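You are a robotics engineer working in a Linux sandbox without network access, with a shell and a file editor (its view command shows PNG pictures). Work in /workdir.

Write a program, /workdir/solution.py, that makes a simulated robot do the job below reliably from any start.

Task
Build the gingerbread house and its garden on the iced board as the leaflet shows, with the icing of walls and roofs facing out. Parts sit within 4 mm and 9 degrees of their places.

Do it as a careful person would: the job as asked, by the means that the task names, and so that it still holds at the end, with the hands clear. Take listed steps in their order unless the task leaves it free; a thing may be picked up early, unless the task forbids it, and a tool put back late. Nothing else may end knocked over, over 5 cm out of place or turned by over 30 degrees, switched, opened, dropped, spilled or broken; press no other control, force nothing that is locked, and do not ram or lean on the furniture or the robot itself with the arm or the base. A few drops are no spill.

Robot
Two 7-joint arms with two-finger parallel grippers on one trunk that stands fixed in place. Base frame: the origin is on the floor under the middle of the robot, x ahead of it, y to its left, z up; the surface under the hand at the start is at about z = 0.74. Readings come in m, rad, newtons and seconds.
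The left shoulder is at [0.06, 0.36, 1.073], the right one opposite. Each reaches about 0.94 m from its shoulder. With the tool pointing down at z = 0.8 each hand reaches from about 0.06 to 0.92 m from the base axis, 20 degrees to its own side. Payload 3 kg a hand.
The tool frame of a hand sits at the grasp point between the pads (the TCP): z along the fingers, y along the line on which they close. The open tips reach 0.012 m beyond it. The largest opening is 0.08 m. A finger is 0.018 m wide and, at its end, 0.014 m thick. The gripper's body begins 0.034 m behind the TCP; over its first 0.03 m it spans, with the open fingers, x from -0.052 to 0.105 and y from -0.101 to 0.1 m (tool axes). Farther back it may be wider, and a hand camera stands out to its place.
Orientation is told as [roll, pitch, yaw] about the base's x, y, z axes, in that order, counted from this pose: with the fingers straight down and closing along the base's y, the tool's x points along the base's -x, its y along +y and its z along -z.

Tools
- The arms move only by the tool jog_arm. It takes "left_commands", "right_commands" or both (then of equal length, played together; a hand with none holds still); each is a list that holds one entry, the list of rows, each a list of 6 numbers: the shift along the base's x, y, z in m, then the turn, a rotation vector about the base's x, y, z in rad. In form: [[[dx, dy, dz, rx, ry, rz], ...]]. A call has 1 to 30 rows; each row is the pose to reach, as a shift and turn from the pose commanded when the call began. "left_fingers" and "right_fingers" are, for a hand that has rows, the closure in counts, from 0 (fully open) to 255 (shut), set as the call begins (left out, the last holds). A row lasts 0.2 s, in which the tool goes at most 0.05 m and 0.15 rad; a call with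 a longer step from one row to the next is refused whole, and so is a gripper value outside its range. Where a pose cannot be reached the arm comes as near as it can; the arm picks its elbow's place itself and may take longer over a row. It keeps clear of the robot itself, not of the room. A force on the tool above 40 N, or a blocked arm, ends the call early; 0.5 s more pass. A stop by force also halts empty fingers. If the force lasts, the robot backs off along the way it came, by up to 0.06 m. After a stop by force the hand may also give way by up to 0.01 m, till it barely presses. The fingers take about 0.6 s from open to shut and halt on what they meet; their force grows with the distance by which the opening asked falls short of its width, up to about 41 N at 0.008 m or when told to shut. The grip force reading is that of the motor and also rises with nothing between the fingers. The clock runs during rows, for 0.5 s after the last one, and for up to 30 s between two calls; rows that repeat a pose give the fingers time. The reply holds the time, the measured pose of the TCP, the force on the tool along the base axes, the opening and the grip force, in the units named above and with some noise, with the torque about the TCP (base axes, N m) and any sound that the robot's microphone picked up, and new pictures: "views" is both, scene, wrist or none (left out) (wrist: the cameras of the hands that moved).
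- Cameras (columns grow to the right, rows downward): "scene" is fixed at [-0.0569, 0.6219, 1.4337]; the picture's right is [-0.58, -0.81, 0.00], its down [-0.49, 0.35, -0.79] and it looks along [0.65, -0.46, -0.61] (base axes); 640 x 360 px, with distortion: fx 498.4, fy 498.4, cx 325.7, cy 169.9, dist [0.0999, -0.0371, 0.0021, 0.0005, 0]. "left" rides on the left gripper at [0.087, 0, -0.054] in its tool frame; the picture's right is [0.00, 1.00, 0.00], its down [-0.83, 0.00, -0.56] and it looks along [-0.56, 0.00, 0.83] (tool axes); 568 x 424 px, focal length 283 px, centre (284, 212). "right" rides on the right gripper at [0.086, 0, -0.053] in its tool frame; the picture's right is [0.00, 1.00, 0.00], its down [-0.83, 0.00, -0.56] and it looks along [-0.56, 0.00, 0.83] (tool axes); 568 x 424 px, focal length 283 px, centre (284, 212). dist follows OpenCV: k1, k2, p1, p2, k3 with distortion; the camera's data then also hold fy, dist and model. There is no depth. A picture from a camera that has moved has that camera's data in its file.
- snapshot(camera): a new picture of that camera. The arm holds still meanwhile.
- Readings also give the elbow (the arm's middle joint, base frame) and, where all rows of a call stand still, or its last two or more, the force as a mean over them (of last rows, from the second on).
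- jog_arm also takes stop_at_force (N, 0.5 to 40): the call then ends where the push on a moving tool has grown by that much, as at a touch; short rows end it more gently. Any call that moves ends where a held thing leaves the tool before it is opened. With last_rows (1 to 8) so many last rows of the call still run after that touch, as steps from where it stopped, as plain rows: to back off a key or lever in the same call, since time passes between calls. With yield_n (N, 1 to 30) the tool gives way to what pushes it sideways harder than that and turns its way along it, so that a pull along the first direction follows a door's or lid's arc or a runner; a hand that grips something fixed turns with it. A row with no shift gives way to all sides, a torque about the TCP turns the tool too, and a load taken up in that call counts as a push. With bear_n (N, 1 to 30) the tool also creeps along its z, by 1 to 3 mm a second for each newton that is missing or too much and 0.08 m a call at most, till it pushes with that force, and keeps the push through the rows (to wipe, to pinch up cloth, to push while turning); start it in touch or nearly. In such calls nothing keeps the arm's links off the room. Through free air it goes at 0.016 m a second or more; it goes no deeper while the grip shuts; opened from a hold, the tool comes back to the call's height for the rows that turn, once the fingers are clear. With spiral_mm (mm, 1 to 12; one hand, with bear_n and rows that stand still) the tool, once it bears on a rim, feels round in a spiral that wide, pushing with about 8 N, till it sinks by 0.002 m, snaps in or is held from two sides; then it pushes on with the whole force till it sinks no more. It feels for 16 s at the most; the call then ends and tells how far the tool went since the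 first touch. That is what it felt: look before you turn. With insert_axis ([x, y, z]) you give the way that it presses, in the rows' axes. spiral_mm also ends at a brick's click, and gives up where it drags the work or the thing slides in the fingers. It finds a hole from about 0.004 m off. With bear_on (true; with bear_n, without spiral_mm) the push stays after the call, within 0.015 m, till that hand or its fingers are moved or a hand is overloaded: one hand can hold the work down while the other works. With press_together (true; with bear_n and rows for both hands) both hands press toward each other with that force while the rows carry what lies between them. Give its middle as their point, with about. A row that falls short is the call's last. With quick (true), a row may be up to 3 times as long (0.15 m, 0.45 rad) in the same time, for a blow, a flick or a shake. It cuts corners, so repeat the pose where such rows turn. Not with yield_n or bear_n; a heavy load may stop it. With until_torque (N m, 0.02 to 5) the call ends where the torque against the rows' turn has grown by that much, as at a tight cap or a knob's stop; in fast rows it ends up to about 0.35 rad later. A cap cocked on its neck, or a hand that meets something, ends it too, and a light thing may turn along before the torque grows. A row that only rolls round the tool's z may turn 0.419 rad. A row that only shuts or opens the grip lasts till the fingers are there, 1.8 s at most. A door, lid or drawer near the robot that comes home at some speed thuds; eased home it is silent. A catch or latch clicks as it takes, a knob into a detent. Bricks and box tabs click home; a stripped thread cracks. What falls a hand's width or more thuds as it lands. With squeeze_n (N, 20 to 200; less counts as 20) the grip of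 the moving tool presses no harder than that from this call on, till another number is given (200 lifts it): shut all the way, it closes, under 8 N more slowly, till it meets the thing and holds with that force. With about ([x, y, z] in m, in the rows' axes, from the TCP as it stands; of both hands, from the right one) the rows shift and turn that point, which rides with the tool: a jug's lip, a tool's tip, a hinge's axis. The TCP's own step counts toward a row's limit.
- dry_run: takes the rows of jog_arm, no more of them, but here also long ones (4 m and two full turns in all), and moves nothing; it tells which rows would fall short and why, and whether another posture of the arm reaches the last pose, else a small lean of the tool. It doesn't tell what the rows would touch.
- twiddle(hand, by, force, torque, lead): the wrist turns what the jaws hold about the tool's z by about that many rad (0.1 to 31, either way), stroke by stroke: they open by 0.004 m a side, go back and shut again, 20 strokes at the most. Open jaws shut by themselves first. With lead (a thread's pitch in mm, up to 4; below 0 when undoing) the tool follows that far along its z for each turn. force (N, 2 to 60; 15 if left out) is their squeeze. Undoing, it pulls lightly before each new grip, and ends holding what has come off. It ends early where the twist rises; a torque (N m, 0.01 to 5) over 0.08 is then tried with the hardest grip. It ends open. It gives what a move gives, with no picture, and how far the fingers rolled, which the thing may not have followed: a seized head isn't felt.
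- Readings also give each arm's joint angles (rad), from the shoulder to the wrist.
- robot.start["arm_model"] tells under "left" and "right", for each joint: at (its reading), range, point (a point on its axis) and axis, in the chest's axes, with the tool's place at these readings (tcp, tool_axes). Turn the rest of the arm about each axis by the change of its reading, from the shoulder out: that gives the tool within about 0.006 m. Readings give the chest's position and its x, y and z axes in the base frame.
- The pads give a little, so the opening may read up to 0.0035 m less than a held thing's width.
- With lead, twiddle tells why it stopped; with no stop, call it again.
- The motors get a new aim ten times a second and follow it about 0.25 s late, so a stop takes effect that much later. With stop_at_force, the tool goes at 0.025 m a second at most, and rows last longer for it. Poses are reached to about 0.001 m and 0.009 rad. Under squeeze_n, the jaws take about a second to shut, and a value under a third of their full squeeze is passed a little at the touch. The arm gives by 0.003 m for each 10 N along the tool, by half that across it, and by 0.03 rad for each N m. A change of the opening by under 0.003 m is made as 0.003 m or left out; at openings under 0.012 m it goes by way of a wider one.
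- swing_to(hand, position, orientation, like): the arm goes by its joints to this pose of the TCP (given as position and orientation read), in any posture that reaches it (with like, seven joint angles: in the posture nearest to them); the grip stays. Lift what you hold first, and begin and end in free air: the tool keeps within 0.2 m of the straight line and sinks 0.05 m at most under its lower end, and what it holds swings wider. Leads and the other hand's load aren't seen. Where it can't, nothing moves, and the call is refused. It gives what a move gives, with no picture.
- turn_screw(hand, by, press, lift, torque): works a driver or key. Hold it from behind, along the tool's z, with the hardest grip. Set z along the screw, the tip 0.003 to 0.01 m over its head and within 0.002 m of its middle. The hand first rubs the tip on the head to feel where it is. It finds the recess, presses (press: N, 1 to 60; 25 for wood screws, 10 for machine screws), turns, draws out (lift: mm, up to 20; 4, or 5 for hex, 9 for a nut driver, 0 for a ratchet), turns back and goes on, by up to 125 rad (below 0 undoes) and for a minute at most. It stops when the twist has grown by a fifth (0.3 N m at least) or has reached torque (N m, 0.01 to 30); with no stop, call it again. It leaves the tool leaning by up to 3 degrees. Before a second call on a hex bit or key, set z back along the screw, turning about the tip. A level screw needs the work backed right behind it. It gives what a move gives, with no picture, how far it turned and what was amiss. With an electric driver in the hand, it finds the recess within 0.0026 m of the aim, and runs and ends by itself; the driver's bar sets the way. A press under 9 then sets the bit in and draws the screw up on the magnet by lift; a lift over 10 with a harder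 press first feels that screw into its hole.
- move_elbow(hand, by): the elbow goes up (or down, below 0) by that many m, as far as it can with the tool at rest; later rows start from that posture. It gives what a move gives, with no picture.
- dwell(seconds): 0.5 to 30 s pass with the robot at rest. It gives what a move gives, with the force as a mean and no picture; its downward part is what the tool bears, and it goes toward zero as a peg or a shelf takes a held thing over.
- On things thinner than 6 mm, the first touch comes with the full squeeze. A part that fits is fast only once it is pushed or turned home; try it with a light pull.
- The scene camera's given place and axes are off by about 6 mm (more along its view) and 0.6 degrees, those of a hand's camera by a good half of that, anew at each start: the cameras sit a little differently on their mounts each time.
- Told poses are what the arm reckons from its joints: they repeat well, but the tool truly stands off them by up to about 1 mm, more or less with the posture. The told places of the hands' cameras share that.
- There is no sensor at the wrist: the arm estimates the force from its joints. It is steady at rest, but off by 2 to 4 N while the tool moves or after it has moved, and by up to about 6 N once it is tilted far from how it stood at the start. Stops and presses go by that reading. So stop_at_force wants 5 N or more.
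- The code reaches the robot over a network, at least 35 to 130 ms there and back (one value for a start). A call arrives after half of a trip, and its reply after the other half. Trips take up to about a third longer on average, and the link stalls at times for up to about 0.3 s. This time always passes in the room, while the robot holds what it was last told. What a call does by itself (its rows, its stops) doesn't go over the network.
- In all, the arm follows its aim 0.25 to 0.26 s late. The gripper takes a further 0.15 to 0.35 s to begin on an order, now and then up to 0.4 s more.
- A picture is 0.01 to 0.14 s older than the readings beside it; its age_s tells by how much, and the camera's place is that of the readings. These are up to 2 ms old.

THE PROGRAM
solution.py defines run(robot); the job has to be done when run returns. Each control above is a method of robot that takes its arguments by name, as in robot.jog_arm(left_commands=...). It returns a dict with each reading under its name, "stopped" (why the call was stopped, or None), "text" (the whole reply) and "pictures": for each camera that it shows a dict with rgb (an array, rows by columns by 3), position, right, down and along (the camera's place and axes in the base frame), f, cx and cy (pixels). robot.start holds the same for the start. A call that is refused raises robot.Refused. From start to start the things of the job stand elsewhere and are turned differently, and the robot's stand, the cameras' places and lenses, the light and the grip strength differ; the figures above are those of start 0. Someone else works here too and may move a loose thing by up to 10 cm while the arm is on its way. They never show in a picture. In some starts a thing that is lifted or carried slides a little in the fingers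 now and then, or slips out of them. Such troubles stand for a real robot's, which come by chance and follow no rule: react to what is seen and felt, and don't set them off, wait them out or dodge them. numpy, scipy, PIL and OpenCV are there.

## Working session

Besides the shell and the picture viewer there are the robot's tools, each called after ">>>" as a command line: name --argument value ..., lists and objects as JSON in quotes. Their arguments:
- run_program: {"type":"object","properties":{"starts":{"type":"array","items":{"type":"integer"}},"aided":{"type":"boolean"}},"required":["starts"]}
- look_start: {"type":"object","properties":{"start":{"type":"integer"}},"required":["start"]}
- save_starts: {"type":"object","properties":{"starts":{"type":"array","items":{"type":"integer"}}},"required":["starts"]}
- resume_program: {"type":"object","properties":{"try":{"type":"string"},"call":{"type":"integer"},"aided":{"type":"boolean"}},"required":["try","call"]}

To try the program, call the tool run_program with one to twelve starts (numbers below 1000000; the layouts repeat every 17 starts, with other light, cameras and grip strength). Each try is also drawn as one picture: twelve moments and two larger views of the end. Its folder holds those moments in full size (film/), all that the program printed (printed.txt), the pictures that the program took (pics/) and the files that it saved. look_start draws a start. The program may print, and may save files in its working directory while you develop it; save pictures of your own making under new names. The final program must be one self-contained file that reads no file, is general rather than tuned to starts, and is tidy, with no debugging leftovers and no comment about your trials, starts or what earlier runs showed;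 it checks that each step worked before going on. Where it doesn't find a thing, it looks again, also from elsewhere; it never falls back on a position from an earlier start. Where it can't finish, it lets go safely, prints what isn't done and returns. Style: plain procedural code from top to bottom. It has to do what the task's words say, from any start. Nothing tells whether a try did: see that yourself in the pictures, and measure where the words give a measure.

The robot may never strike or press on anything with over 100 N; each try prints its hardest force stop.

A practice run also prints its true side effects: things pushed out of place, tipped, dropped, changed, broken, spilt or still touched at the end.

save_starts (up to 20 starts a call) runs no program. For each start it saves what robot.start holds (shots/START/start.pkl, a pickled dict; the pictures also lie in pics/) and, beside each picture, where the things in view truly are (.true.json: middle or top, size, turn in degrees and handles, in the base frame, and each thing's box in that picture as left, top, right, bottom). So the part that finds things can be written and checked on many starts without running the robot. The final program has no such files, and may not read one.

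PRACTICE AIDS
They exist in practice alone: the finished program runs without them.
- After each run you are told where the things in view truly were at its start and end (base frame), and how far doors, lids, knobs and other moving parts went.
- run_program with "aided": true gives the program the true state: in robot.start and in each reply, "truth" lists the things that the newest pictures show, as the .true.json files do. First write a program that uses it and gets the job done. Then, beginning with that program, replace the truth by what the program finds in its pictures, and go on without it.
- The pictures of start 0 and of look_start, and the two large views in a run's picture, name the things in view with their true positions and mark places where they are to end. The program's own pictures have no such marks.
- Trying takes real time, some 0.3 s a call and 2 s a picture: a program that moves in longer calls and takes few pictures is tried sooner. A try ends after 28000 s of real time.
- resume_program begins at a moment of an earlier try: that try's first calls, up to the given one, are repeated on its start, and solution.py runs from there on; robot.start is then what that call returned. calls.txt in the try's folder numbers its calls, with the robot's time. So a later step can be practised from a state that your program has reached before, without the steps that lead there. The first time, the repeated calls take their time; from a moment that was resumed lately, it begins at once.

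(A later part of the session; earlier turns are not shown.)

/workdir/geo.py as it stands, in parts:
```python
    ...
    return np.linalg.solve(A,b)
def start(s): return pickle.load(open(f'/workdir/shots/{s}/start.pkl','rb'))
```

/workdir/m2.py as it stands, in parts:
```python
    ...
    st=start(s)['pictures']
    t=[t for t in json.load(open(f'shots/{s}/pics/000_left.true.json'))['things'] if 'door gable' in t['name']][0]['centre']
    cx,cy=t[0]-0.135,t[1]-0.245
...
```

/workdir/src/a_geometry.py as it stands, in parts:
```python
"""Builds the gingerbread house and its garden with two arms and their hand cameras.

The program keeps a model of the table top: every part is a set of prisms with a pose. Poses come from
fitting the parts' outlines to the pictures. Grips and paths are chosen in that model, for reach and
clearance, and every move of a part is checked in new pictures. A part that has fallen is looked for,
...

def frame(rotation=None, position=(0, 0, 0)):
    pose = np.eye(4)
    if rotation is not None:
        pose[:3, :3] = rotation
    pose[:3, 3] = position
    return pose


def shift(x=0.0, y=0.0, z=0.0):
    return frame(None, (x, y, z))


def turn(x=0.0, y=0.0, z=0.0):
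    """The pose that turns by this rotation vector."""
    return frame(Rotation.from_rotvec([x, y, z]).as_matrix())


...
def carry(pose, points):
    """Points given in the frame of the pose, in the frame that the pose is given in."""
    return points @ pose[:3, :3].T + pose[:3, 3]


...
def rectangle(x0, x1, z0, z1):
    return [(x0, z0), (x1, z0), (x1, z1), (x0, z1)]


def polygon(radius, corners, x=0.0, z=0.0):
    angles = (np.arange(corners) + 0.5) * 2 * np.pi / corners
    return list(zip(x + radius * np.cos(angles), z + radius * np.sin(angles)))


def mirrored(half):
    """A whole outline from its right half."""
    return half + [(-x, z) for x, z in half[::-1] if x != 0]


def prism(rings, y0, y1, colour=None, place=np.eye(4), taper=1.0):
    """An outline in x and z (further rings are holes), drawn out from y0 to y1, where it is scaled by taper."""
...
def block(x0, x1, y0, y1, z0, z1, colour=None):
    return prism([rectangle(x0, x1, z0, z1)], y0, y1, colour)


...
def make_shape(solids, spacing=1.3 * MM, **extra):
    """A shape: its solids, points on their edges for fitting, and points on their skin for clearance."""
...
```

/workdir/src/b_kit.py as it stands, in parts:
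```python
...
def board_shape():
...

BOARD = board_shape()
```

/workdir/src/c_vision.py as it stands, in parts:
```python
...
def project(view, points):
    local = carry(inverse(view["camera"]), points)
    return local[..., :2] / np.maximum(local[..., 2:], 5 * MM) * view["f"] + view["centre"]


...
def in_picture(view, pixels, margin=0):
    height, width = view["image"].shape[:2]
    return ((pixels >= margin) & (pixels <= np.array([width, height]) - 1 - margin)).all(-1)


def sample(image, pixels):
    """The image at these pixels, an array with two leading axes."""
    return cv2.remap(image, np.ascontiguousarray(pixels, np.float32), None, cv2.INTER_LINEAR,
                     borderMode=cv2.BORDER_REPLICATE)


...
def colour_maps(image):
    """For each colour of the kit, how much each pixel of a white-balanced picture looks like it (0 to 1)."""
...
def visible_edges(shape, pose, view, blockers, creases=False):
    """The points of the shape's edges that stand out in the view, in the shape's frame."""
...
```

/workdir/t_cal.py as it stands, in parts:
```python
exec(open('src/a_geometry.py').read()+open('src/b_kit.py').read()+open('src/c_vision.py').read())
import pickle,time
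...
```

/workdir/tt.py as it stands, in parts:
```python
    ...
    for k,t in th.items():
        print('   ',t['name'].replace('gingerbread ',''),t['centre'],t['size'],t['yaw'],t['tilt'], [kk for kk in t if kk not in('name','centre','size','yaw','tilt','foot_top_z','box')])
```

```bash
cd /workdir; python3 - <<'E'
s=open('src/b_kit.py').read()
s=s.replace("BOARD = board_shape()\n",'''def plate(half, colour="brown", holes=()):
    return make_shape([prism([mirrored(half)] + list(holes), -3, 3, colour)], colour=colour, flat=True)


def arch(radius, z):
    return [(radius * np.sin(a), z + radius * np.cos(a)) for a in np.linspace(0, np.pi / 2, 5)]


def notch(x, z, depth):
    """An 8 mm notch at x in an edge at height z, with its bevelled mouth, walked toward +x."""
    mouth = z + 1.5 * np.sign(depth)
    return [(x - 5.5, z), (x - 4, mouth), (x - 4, z + depth), (x + 4, z + depth), (x + 4, mouth), (x + 5.5, z)]


def gable(foot, holes=()):
    upper = [(47, 0), (47, 41.5), (63.5, 57.8), (59.2, 62.1), (57.2, 61.8), (50.2, 57.3), (4.5, 103), (4, 101),
             (4, 93), (0, 93)]
    return plate(foot + notch(33, 0, 33.5) + upper, holes=holes)


def fir_tip(tiers, top, cut):
    return plate([(0, cut)] + notch(0, 0, cut)[3:] + [(15, 0)] + tiers + [top, (0, top[1])], "green")


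def fir_foot(tiers, prong, cut):
    raised = [(x, z + 8) for x, z in tiers]
    return plate([(0, 0), (15, 0)] + raised + [prong] + notch(0, prong[1], cut - prong[1])[:2:-1] + [(0, cut)], "green")


def gumdrop(colour):
    rings = [(8.1, 0), (7.7, 17.5), (6.2, 22), (3, 24.4)]
    return make_shape([prism([polygon(r0, 20)], z0, z1, colour, LYING, r1 / r0)
                       for (r0, z0), (r1, z1) in zip(rings, rings[1:])], colour=colour, flat=False)


TALL_TIERS = [(15, 14.5), (29, 14.5), (16, 38.5), (24, 38.5), (13, 62.5), (18.5, 62.5)]
SHORT_TIERS = [(15, 10.5), (25, 10.5), (14, 28), (20.7, 28), (11.5, 44.5), (16, 44.5)]
BOARD = board_shape()
SHAPES = {
    "side wall": plate([(0, 0), (58, 0), (58, 74)] + notch(43, 74, -33.5)[::-1] + [(0, 74)],
                       holes=[rectangle(8, 26, 32, 52.5), rectangle(-26, -8, 32, 52.5)]),
    "door gable": gable(arch(13, 30) + [(13, 0)]),
    "window gable": gable([(0, 0)], [polygon(10.3, 12, 0, 60)]),
    "door": plate([(0, 0), (12.5, 0)] + arch(12.5, 37.2)[::-1], "red"),
    "roof": make_shape([block(-62.5, 62.5, -3, 3, 0, 62, "brown"), prism([polygon(11, 20, 0, 31)], -17, -3, "white")],
                       colour="brown", flat=True),
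    "ridge": plate([(0, 0)] + notch(43, 0, 8) + [(60, 0), (60, 38), (14.5, 38), (12.5, 33), (0, 33)]),
    "chimney": make_shape([prism([mirrored([(0, 9)] + notch(0, 0, 9)[3:] + [(12, 0), (12, 36), (0, 36)])], -10.5, 10.5,
                                 "brown"), block(-13.6, 13.6, -12, 12, 36, 40, "white")], colour="brown", flat=False),
    "tall fir foot": fir_foot(TALL_TIERS, (8.5, 87), 43.5),
    "short fir foot": fir_foot(SHORT_TIERS, (8.5, 65), 33),
    "tall fir tip": fir_tip(TALL_TIERS, (2, 92), 37),
    "short fir tip": fir_tip(SHORT_TIERS, (2, 66), 26),
    "red gumdrop": gumdrop("red"),
    "yellow gumdrop": gumdrop("yellow"),
    "fence": plate([(0, 0), (37, 0), (37, 33), (30, 40), (23, 33), (23, 24), (17, 24), (17, 33), (10, 40), (3, 33),
                    (3, 24), (0, 24)]),
}


''')
open('src/b_kit.py','w').write(s)
E
cat > dev.py <<'E'
import glob,pickle,time,json
for f in sorted(glob.glob('/workdir/src/*.py')): exec(compile(open(f).read(),f,'exec'))
np.set_printoptions(suppress=True,linewidth=170,precision=3)
def mk(pic,bal=np.ones(3),M=np.eye(4)):
    im=pic['rgb'].astype(np.float32)*np.array(bal,np.float32)
    R=np.c_[pic['right'],pic['down'],pic['along']];R=Rotation.from_matrix(R).as_matrix()
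    return dict(image=im,told=frame(R,pic['position']),camera=frame(R,pic['position'])@M,f=pic['f'],centre=np.array([pic['cx'],pic['cy']]),maps=colour_maps(im))
def ld(f): return pickle.load(open(f,'rb'))
def truthpose(t):
    n=t['name'].replace('gingerbread ','');c=np.array(t['centre']);y=t['yaw']*DEG
    if n=='roof': return n,shift(c[0],c[1],0.743)@turn(z=y+90*DEG)@turn(x=-90*DEG)@shift(z=-0.031)
    if n=='gumdrop': return 'red gumdrop',shift(c[0],c[1],0.74)
    return n,shift(c[0],c[1],t['foot_top_z'][0])@turn(z=y)
def overlay(v,items,k=3,crop=None,blockers=(),creases=False,pad=25):
    im=cv2.resize(np.clip(v['image'],0,255).astype(np.uint8),None,fx=k,fy=k,interpolation=cv2.INTER_CUBIC);al=[]
    for sh,T in items:
        e=visible_edges(sh,T,v,blockers,creases);px=project(v,carry(T,e['rows'][:,:3]));al.append(px)
        for p,o in zip(px,e['outline']): cv2.circle(im,tuple(np.round((p+0.5)*k-0.5).astype(int)),0 if k<3 else 1,(0,255,255) if o else (255,255,0),-1)
    if crop and sum(map(len,al)):
        al=np.vstack(al);a=np.maximum(al.min(0)-pad,0).astype(int)*k;b=(al.max(0)+pad).astype(int)*k;im=im[a[1]:b[1],a[0]:b[0]]
    return im[::-1,::-1]
def sheet(ims,name,W=1700):
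    rows=[];cur=[];w=0
    for im in ims:
        if cur and w+im.shape[1]>W: rows.append(cur);cur=[];w=0
        cur.append(im);w+=im.shape[1]
    rows.append(cur);out=np.zeros((sum(max(i.shape[0] for i in r) for r in rows),max(sum(i.shape[1] for i in r) for r in rows),3),np.uint8);y=0
    for r in rows:
        x=0
        for im in r: out[y:y+im.shape[0],x:x+im.shape[1]]=im;x+=im.shape[1]
        y+=max(i.shape[0] for i in r)
    cv2.imwrite(f'/workdir/pics/{name}.png',out[...,::-1])
E
cat > t_col.py <<'E'
from dev import *
import dev
D={k:[] for k in 'brown green red yellow rack table wood white'.split()}
for s in range(17):
    st=ld(f'shots/{s}/start.pkl')
    for h in HANDS:
        pic=st['pictures'][h];v=mk(pic);th=json.load(open(f'shots/{s}/pics/000_{h}.true.json'))['things']
        g=[t for t in th if 'door gable' in t['name']][0]['centre'];B=shift(g[0]-0.135,g[1]-0.245,0.762)
        P=carry(B,np.array([[x,y,0] for x in (-.04,0,.075) for y in (-.125,-.07,.07,.125)]));px=project(v,P);ok=in_picture(v,px,3)&(px[:,1]<290)
        if ok.sum()<3: continue
        w=np.median(sample(v['image'],px[ok][None])[0],0);v=mk(pic,w[1]/w)
        im=cv2.GaussianBlur(v['image'],(0,0),0.7)[:295].reshape(-1,3);D.setdefault('all',[]).append(im)
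        print(s,h,w.round(),end=';')
A=np.vstack(D['all']);L=np.log(A+4);a=L[:,0]-L[:,1];b=L[:,1]-L[:,2]
N=700;ix=np.clip(((a+1.2)/2.8*N).astype(int),0,N-1);iy=np.clip(((2.2-b)/2.8*N).astype(int),0,N-1)
H=np.zeros((N,N));np.add.at(H,(iy,ix),1);C=np.zeros((N,N,3));np.add.at(C,(iy,ix),A/A.max(1,keepdims=True).clip(1))
im=(C/np.maximum(H,1)[...,None]*np.clip(np.log1p(H)/5,0,1)[...,None]*255).astype(np.uint8)
for t in np.arange(-1,2.1,0.2):
    x=int((t+1.2)/2.8*N);y=int((2.2-t)/2.8*N);cv2.line(im,(x,0),(x,N),(60,60,60));cv2.line(im,(0,y),(N,y),(60,60,60));cv2.putText(im,'%.1f'%t,(x,N-5),0,0.35,(255,255,255));cv2.putText(im,'%.1f'%t,(0,y),0,0.35,(255,255,255))
sheet([im],'a')
E
python3 t_col.py
```

```text
0 left [158. 151. 150.];0 right [174. 177. 185.];1 left [146. 147. 148.];1 right [158. 153. 153.];2 left [136. 134. 136.];2 right [172. 163. 161.];3 left [145. 151. 158.];3 right [183. 170. 166.];4 left [155. 143. 141.];4 right [172. 170. 166.];5 left [173. 172. 176.];5 right [200. 194. 197.];6 left [144. 135. 130.];6 right [156. 149. 144.];7 left [171. 163. 161.];7 right [155. 154. 160.];8 left [179. 163. 159.];8 right [183. 184. 187.];9 left [146. 147. 145.];9 right [119. 112. 105.];10 left [153. 154. 156.];10 right [185. 184. 189.];11 left [202. 196. 194.];11 right [174. 166. 164.];12 left [131. 147. 157.];12 right [171. 162. 165.];13 left [162. 155. 154.];13 right [184. 175. 173.];14 left [160. 149. 145.];14 right [148. 150. 153.];15 left [161. 158. 157.];15 right [151. 145. 138.];16 left [177. 174. 174.];16 right [172. 162. 156.];
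```

View /workdir/pics/a.png

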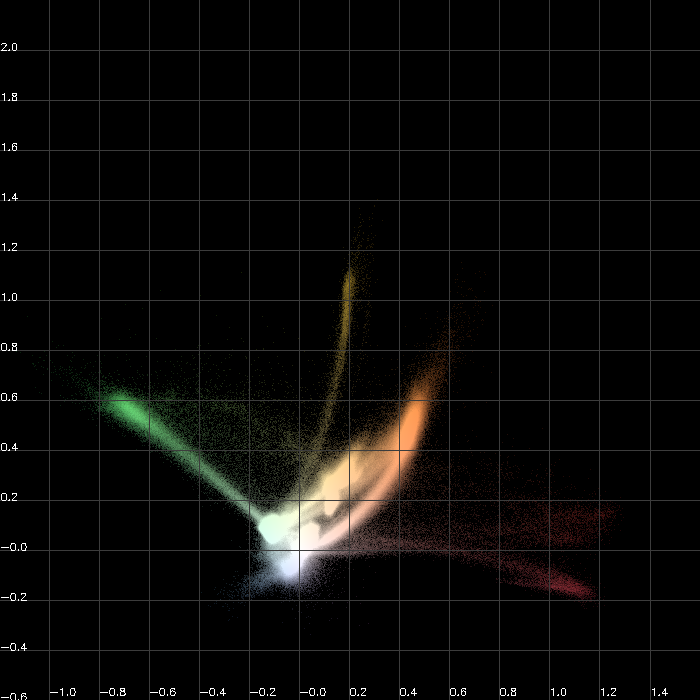

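```bash
cd /workdir; ls; cat src/a_geometry.py
```

```text
dev.py
geo.py
lib0.py
m1.py
m2.py
m3.py
m4.py
pics
runs
shots
solution.py
src
start0
t_cal.py
t_col.py
tt.py
"""Builds the gingerbread house and its garden with two arms and their hand cameras.

The program keeps a model of the table top: every part is a set of prisms with a pose. Poses come from
fitting the parts' outlines to the pictures. Grips and paths are chosen in that model, for reach and
clearance, and every move of a part is checked in new pictures. A part that has fallen is looked for,
taken up as it lies and, where needed, passed from hand to hand.

Lengths are in metres, but the tables of shapes are in millimetres. A pose is a 4 x 4 matrix.
"""
import cv2
import numpy as np
from scipy.spatial.transform import Rotation

MM = 0.001
DEG = np.pi / 180
HANDS = ("left", "right")
OTHER = {"left": "right", "right": "left"}
SIDE = {"left": 1, "right": -1}
UP = np.array([0.0, 0.0, 1.0])


class Trouble(Exception):
    """A step did not go as planned."""


# ---------------------------------------------------------------------------------------------------
# Poses
# ---------------------------------------------------------------------------------------------------

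def frame(rotation=None, position=(0, 0, 0)):
    pose = np.eye(4)
    if rotation is not None:
        pose[:3, :3] = rotation
    pose[:3, 3] = position
    return pose


def shift(x=0.0, y=0.0, z=0.0):
    return frame(None, (x, y, z))


def turn(x=0.0, y=0.0, z=0.0):
    """The pose that turns by this rotation vector."""
    return frame(Rotation.from_rotvec([x, y, z]).as_matrix())


def inverse(pose):
    out = np.zeros_like(pose)
    out[..., :3, :3] = np.swapaxes(pose[..., :3, :3], -1, -2)
    out[..., :3, 3] = -np.einsum("...ji,...j->...i", pose[..., :3, :3], pose[..., :3, 3])
    out[..., 3, 3] = 1
    return out


def carry(pose, points):
    """Points given in the frame of the pose, in the frame that the pose is given in."""
    return points @ pose[:3, :3].T + pose[:3, 3]


def unit(vectors):
    return vectors / np.maximum(np.linalg.norm(vectors, axis=-1, keepdims=True), 1e-12)


def rotation_vector(pose):
    return Rotation.from_matrix(pose[..., :3, :3]).as_rotvec()


def from_twist(twist):
    return frame(Rotation.from_rotvec(twist[3:]).as_matrix(), twist[:3])


def to_twist(pose):
    return np.r_[pose[:3, 3], rotation_vector(pose)]


def gap_between(a, b):
    """Distance and angle between two poses."""
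    return np.linalg.norm(a[:3, 3] - b[:3, 3]), np.linalg.norm(rotation_vector(inverse(a) @ b))


# ---------------------------------------------------------------------------------------------------
# Solids and shapes
# ---------------------------------------------------------------------------------------------------

GRID = 0.25 * MM
LYING = turn(x=90 * DEG)          # places a prism so that its y runs upward


def rectangle(x0, x1, z0, z1):
    return [(x0, z0), (x1, z0), (x1, z1), (x0, z1)]


def polygon(radius, corners, x=0.0, z=0.0):
    angles = (np.arange(corners) + 0.5) * 2 * np.pi / corners
    return list(zip(x + radius * np.cos(angles), z + radius * np.sin(angles)))


def mirrored(half):
    """A whole outline from its right half."""
    return half + [(-x, z) for x, z in half[::-1] if x != 0]


def prism(rings, y0, y1, colour=None, place=np.eye(4), taper=1.0):
    """An outline in x and z (further rings are holes), drawn out from y0 to y1, where it is scaled by taper."""
    rings = [np.array(ring, float) * MM for ring in rings]
    for i, ring in enumerate(rings):
        following = np.roll(ring, -1, 0)
        if (np.sum(ring[:, 0] * following[:, 1] - ring[:, 1] * following[:, 0]) > 0) != (i == 0):
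            rings[i] = ring[::-1]
    low, high = rings[0].min(0), rings[0].max(0)
    cell = max(GRID, (high - low).max() / 1200)
    corner = low - 16 * cell
    size = np.ceil((high - low) / cell).astype(int) + 33
    filled = np.zeros(size[::-1], np.uint8)
    cv2.fillPoly(filled, [np.round((ring - corner) / cell * 16).astype(np.int32) for ring in rings], 1, shift=4)
    field = cv2.distanceTransform(1 - filled, cv2.DIST_L2, 5) - cv2.distanceTransform(filled, cv2.DIST_L2, 5)
    return dict(rings=rings, place=place, taper=taper, colour=colour, corner=corner, cell=cell,
                field=(field + filled) * cell,
                low=np.array([low[0], y0 * MM, low[1]]), high=np.array([high[0], y1 * MM, high[1]]))


def block(x0, x1, y0, y1, z0, z1, colour=None):
    return prism([rectangle(x0, x1, z0, z1)], y0, y1, colour)


def outline_distance(solid, points):
    """Signed distance of points in the prism's own frame from its outline, in x and z."""
    along = np.clip((points[..., 1] - solid["low"][1]) / (solid["high"][1] - solid["low"][1]), 0, 1)
    scale = 1 + (solid["taper"] - 1) * along
    cells = (points[..., ::2] / scale[..., None] - solid["corner"]) / solid["cell"]
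    inside = np.clip(cells, 0, np.array(solid["field"].shape[::-1]) - 1)
    index = np.rint(inside).astype(int)
    beyond = np.hypot(cells[..., 0] - inside[..., 0], cells[..., 1] - inside[..., 1]) * solid["cell"]
    return (solid["field"][index[..., 1], index[..., 0]] + beyond) * scale


def distance_from(shape, pose, points):
    """Signed distance of points from a shape at a pose."""
    nearest = np.full(points.shape[:-1], np.inf)
    for solid in shape["solids"]:
        local = carry(inverse(pose @ solid["place"]), points)
        flat = outline_distance(solid, local)
        deep = np.maximum(solid["low"][1] - local[..., 1], local[..., 1] - solid["high"][1])
        nearest = np.minimum(nearest, np.minimum(np.maximum(flat, deep), 0)
                             + np.hypot(np.maximum(flat, 0), np.maximum(deep, 0)))
    return nearest


def hides(shape, pose, eye, points, short=0.0):
    """Which points the shape hides from the eye. The last stretch of each ray, short long, is left out."""
    hidden = np.zeros(len(points), bool)
    for solid in shape["solids"]:
        to_local = inverse(pose @ solid["place"])
        start = carry(to_local, eye)
        rays = carry(to_local, points) - start
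        rays[np.abs(rays) < 1e-9] = 1e-9
        a, b = (solid["low"] - start) / rays, (solid["high"] - start) / rays
        enter = np.maximum(np.minimum(a, b).max(1), 0)
        leave = np.minimum(np.maximum(a, b).min(1), 1 - short / np.linalg.norm(rays, axis=1))
        through = np.flatnonzero((enter < leave) & ~hidden)
        if len(through):
            steps = enter[through, None] + (leave - enter)[through, None] * np.linspace(0.01, 0.99, 28)
            probes = start + rays[through, None] * steps[..., None]
            hidden[through] = (outline_distance(solid, probes) < -0.1 * MM).any(1)
    return hidden


def prism_edges(solid, spacing):
    """Points along a prism's edges, each with the edge's direction and the normals of its two faces."""
    rows = []
    axis = np.array([0.0, 1.0, 0.0])
    for ring in solid["rings"]:
        near = np.c_[ring[:, 0], np.full(len(ring), solid["low"][1]), ring[:, 1]]
        far = np.c_[ring[:, 0] * solid["taper"], np.full(len(ring), solid["high"][1]), ring[:, 1] * solid["taper"]]
        normals = unit(np.cross(far - near, np.roll(near, -1, 0) - near))
        for i in range(len(ring)):
            j = (i + 1) % len(ring)
            for a, b, other in ((near[i], near[j], -axis), (far[i], far[j], axis), (near[i], far[i], normals[i - 1])):
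                count = max(1, round(np.linalg.norm(b - a) / spacing))
                points = a + (b - a) * ((np.arange(count) + 0.5) / count)[:, None]
                rest = np.r_[unit(b - a), normals[i], other, np.linalg.norm(b - a) / count]
                rows.append(np.c_[points, np.tile(rest, (count, 1))])
    rows = np.vstack(rows)
    rotation = solid["place"][:3, :3].T
    return np.c_[carry(solid["place"], rows[:, :3]), rows[:, 3:6] @ rotation, rows[:, 6:9] @ rotation,
                 rows[:, 9:12] @ rotation, rows[:, 12]]


def prism_fill(solid, spacing, heights):
    """A grid of points inside a prism's outline, at these values of y."""
    xs, zs = [np.arange(solid["low"][k] + spacing / 2, solid["high"][k], spacing) for k in (0, 2)]
    grid = np.stack(np.meshgrid(xs, heights, zs), -1).reshape(-1, 3)
    return carry(solid["place"], grid[outline_distance(solid, grid) < -0.5 * MM])


def make_shape(solids, spacing=1.3 * MM, **extra):
    """A shape: its solids, points on their edges for fitting, and points on their skin for clearance."""
    edges = [prism_edges(solid, spacing) for solid in solids]
    colours = np.concatenate([[solid["colour"] or ""] * len(rows) for solid, rows in zip(solids, edges)])
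    edges = np.vstack(edges)
    corners = [carry(solid["place"], np.c_[ring[:, 0] * scale, np.full(len(ring), y), ring[:, 1] * scale])
               for solid in solids for ring in solid["rings"][:1]
               for y, scale in ((solid["low"][1], 1), (solid["high"][1], solid["taper"]))]
    skin = np.vstack(corners + [prism_edges(solid, 3.5 * spacing)[:, :3] for solid in solids]
                     + [prism_fill(solid, 6 * spacing, [solid["low"][1], solid["high"][1]]) for solid in solids])
    middle = (skin.min(0) + skin.max(0)) / 2
    return dict(solids=solids, edges=edges, edge_colours=colours, skin=skin, corners=np.vstack(corners),
                middle=middle, radius=np.linalg.norm(skin - middle, axis=1).max(), **extra)
```

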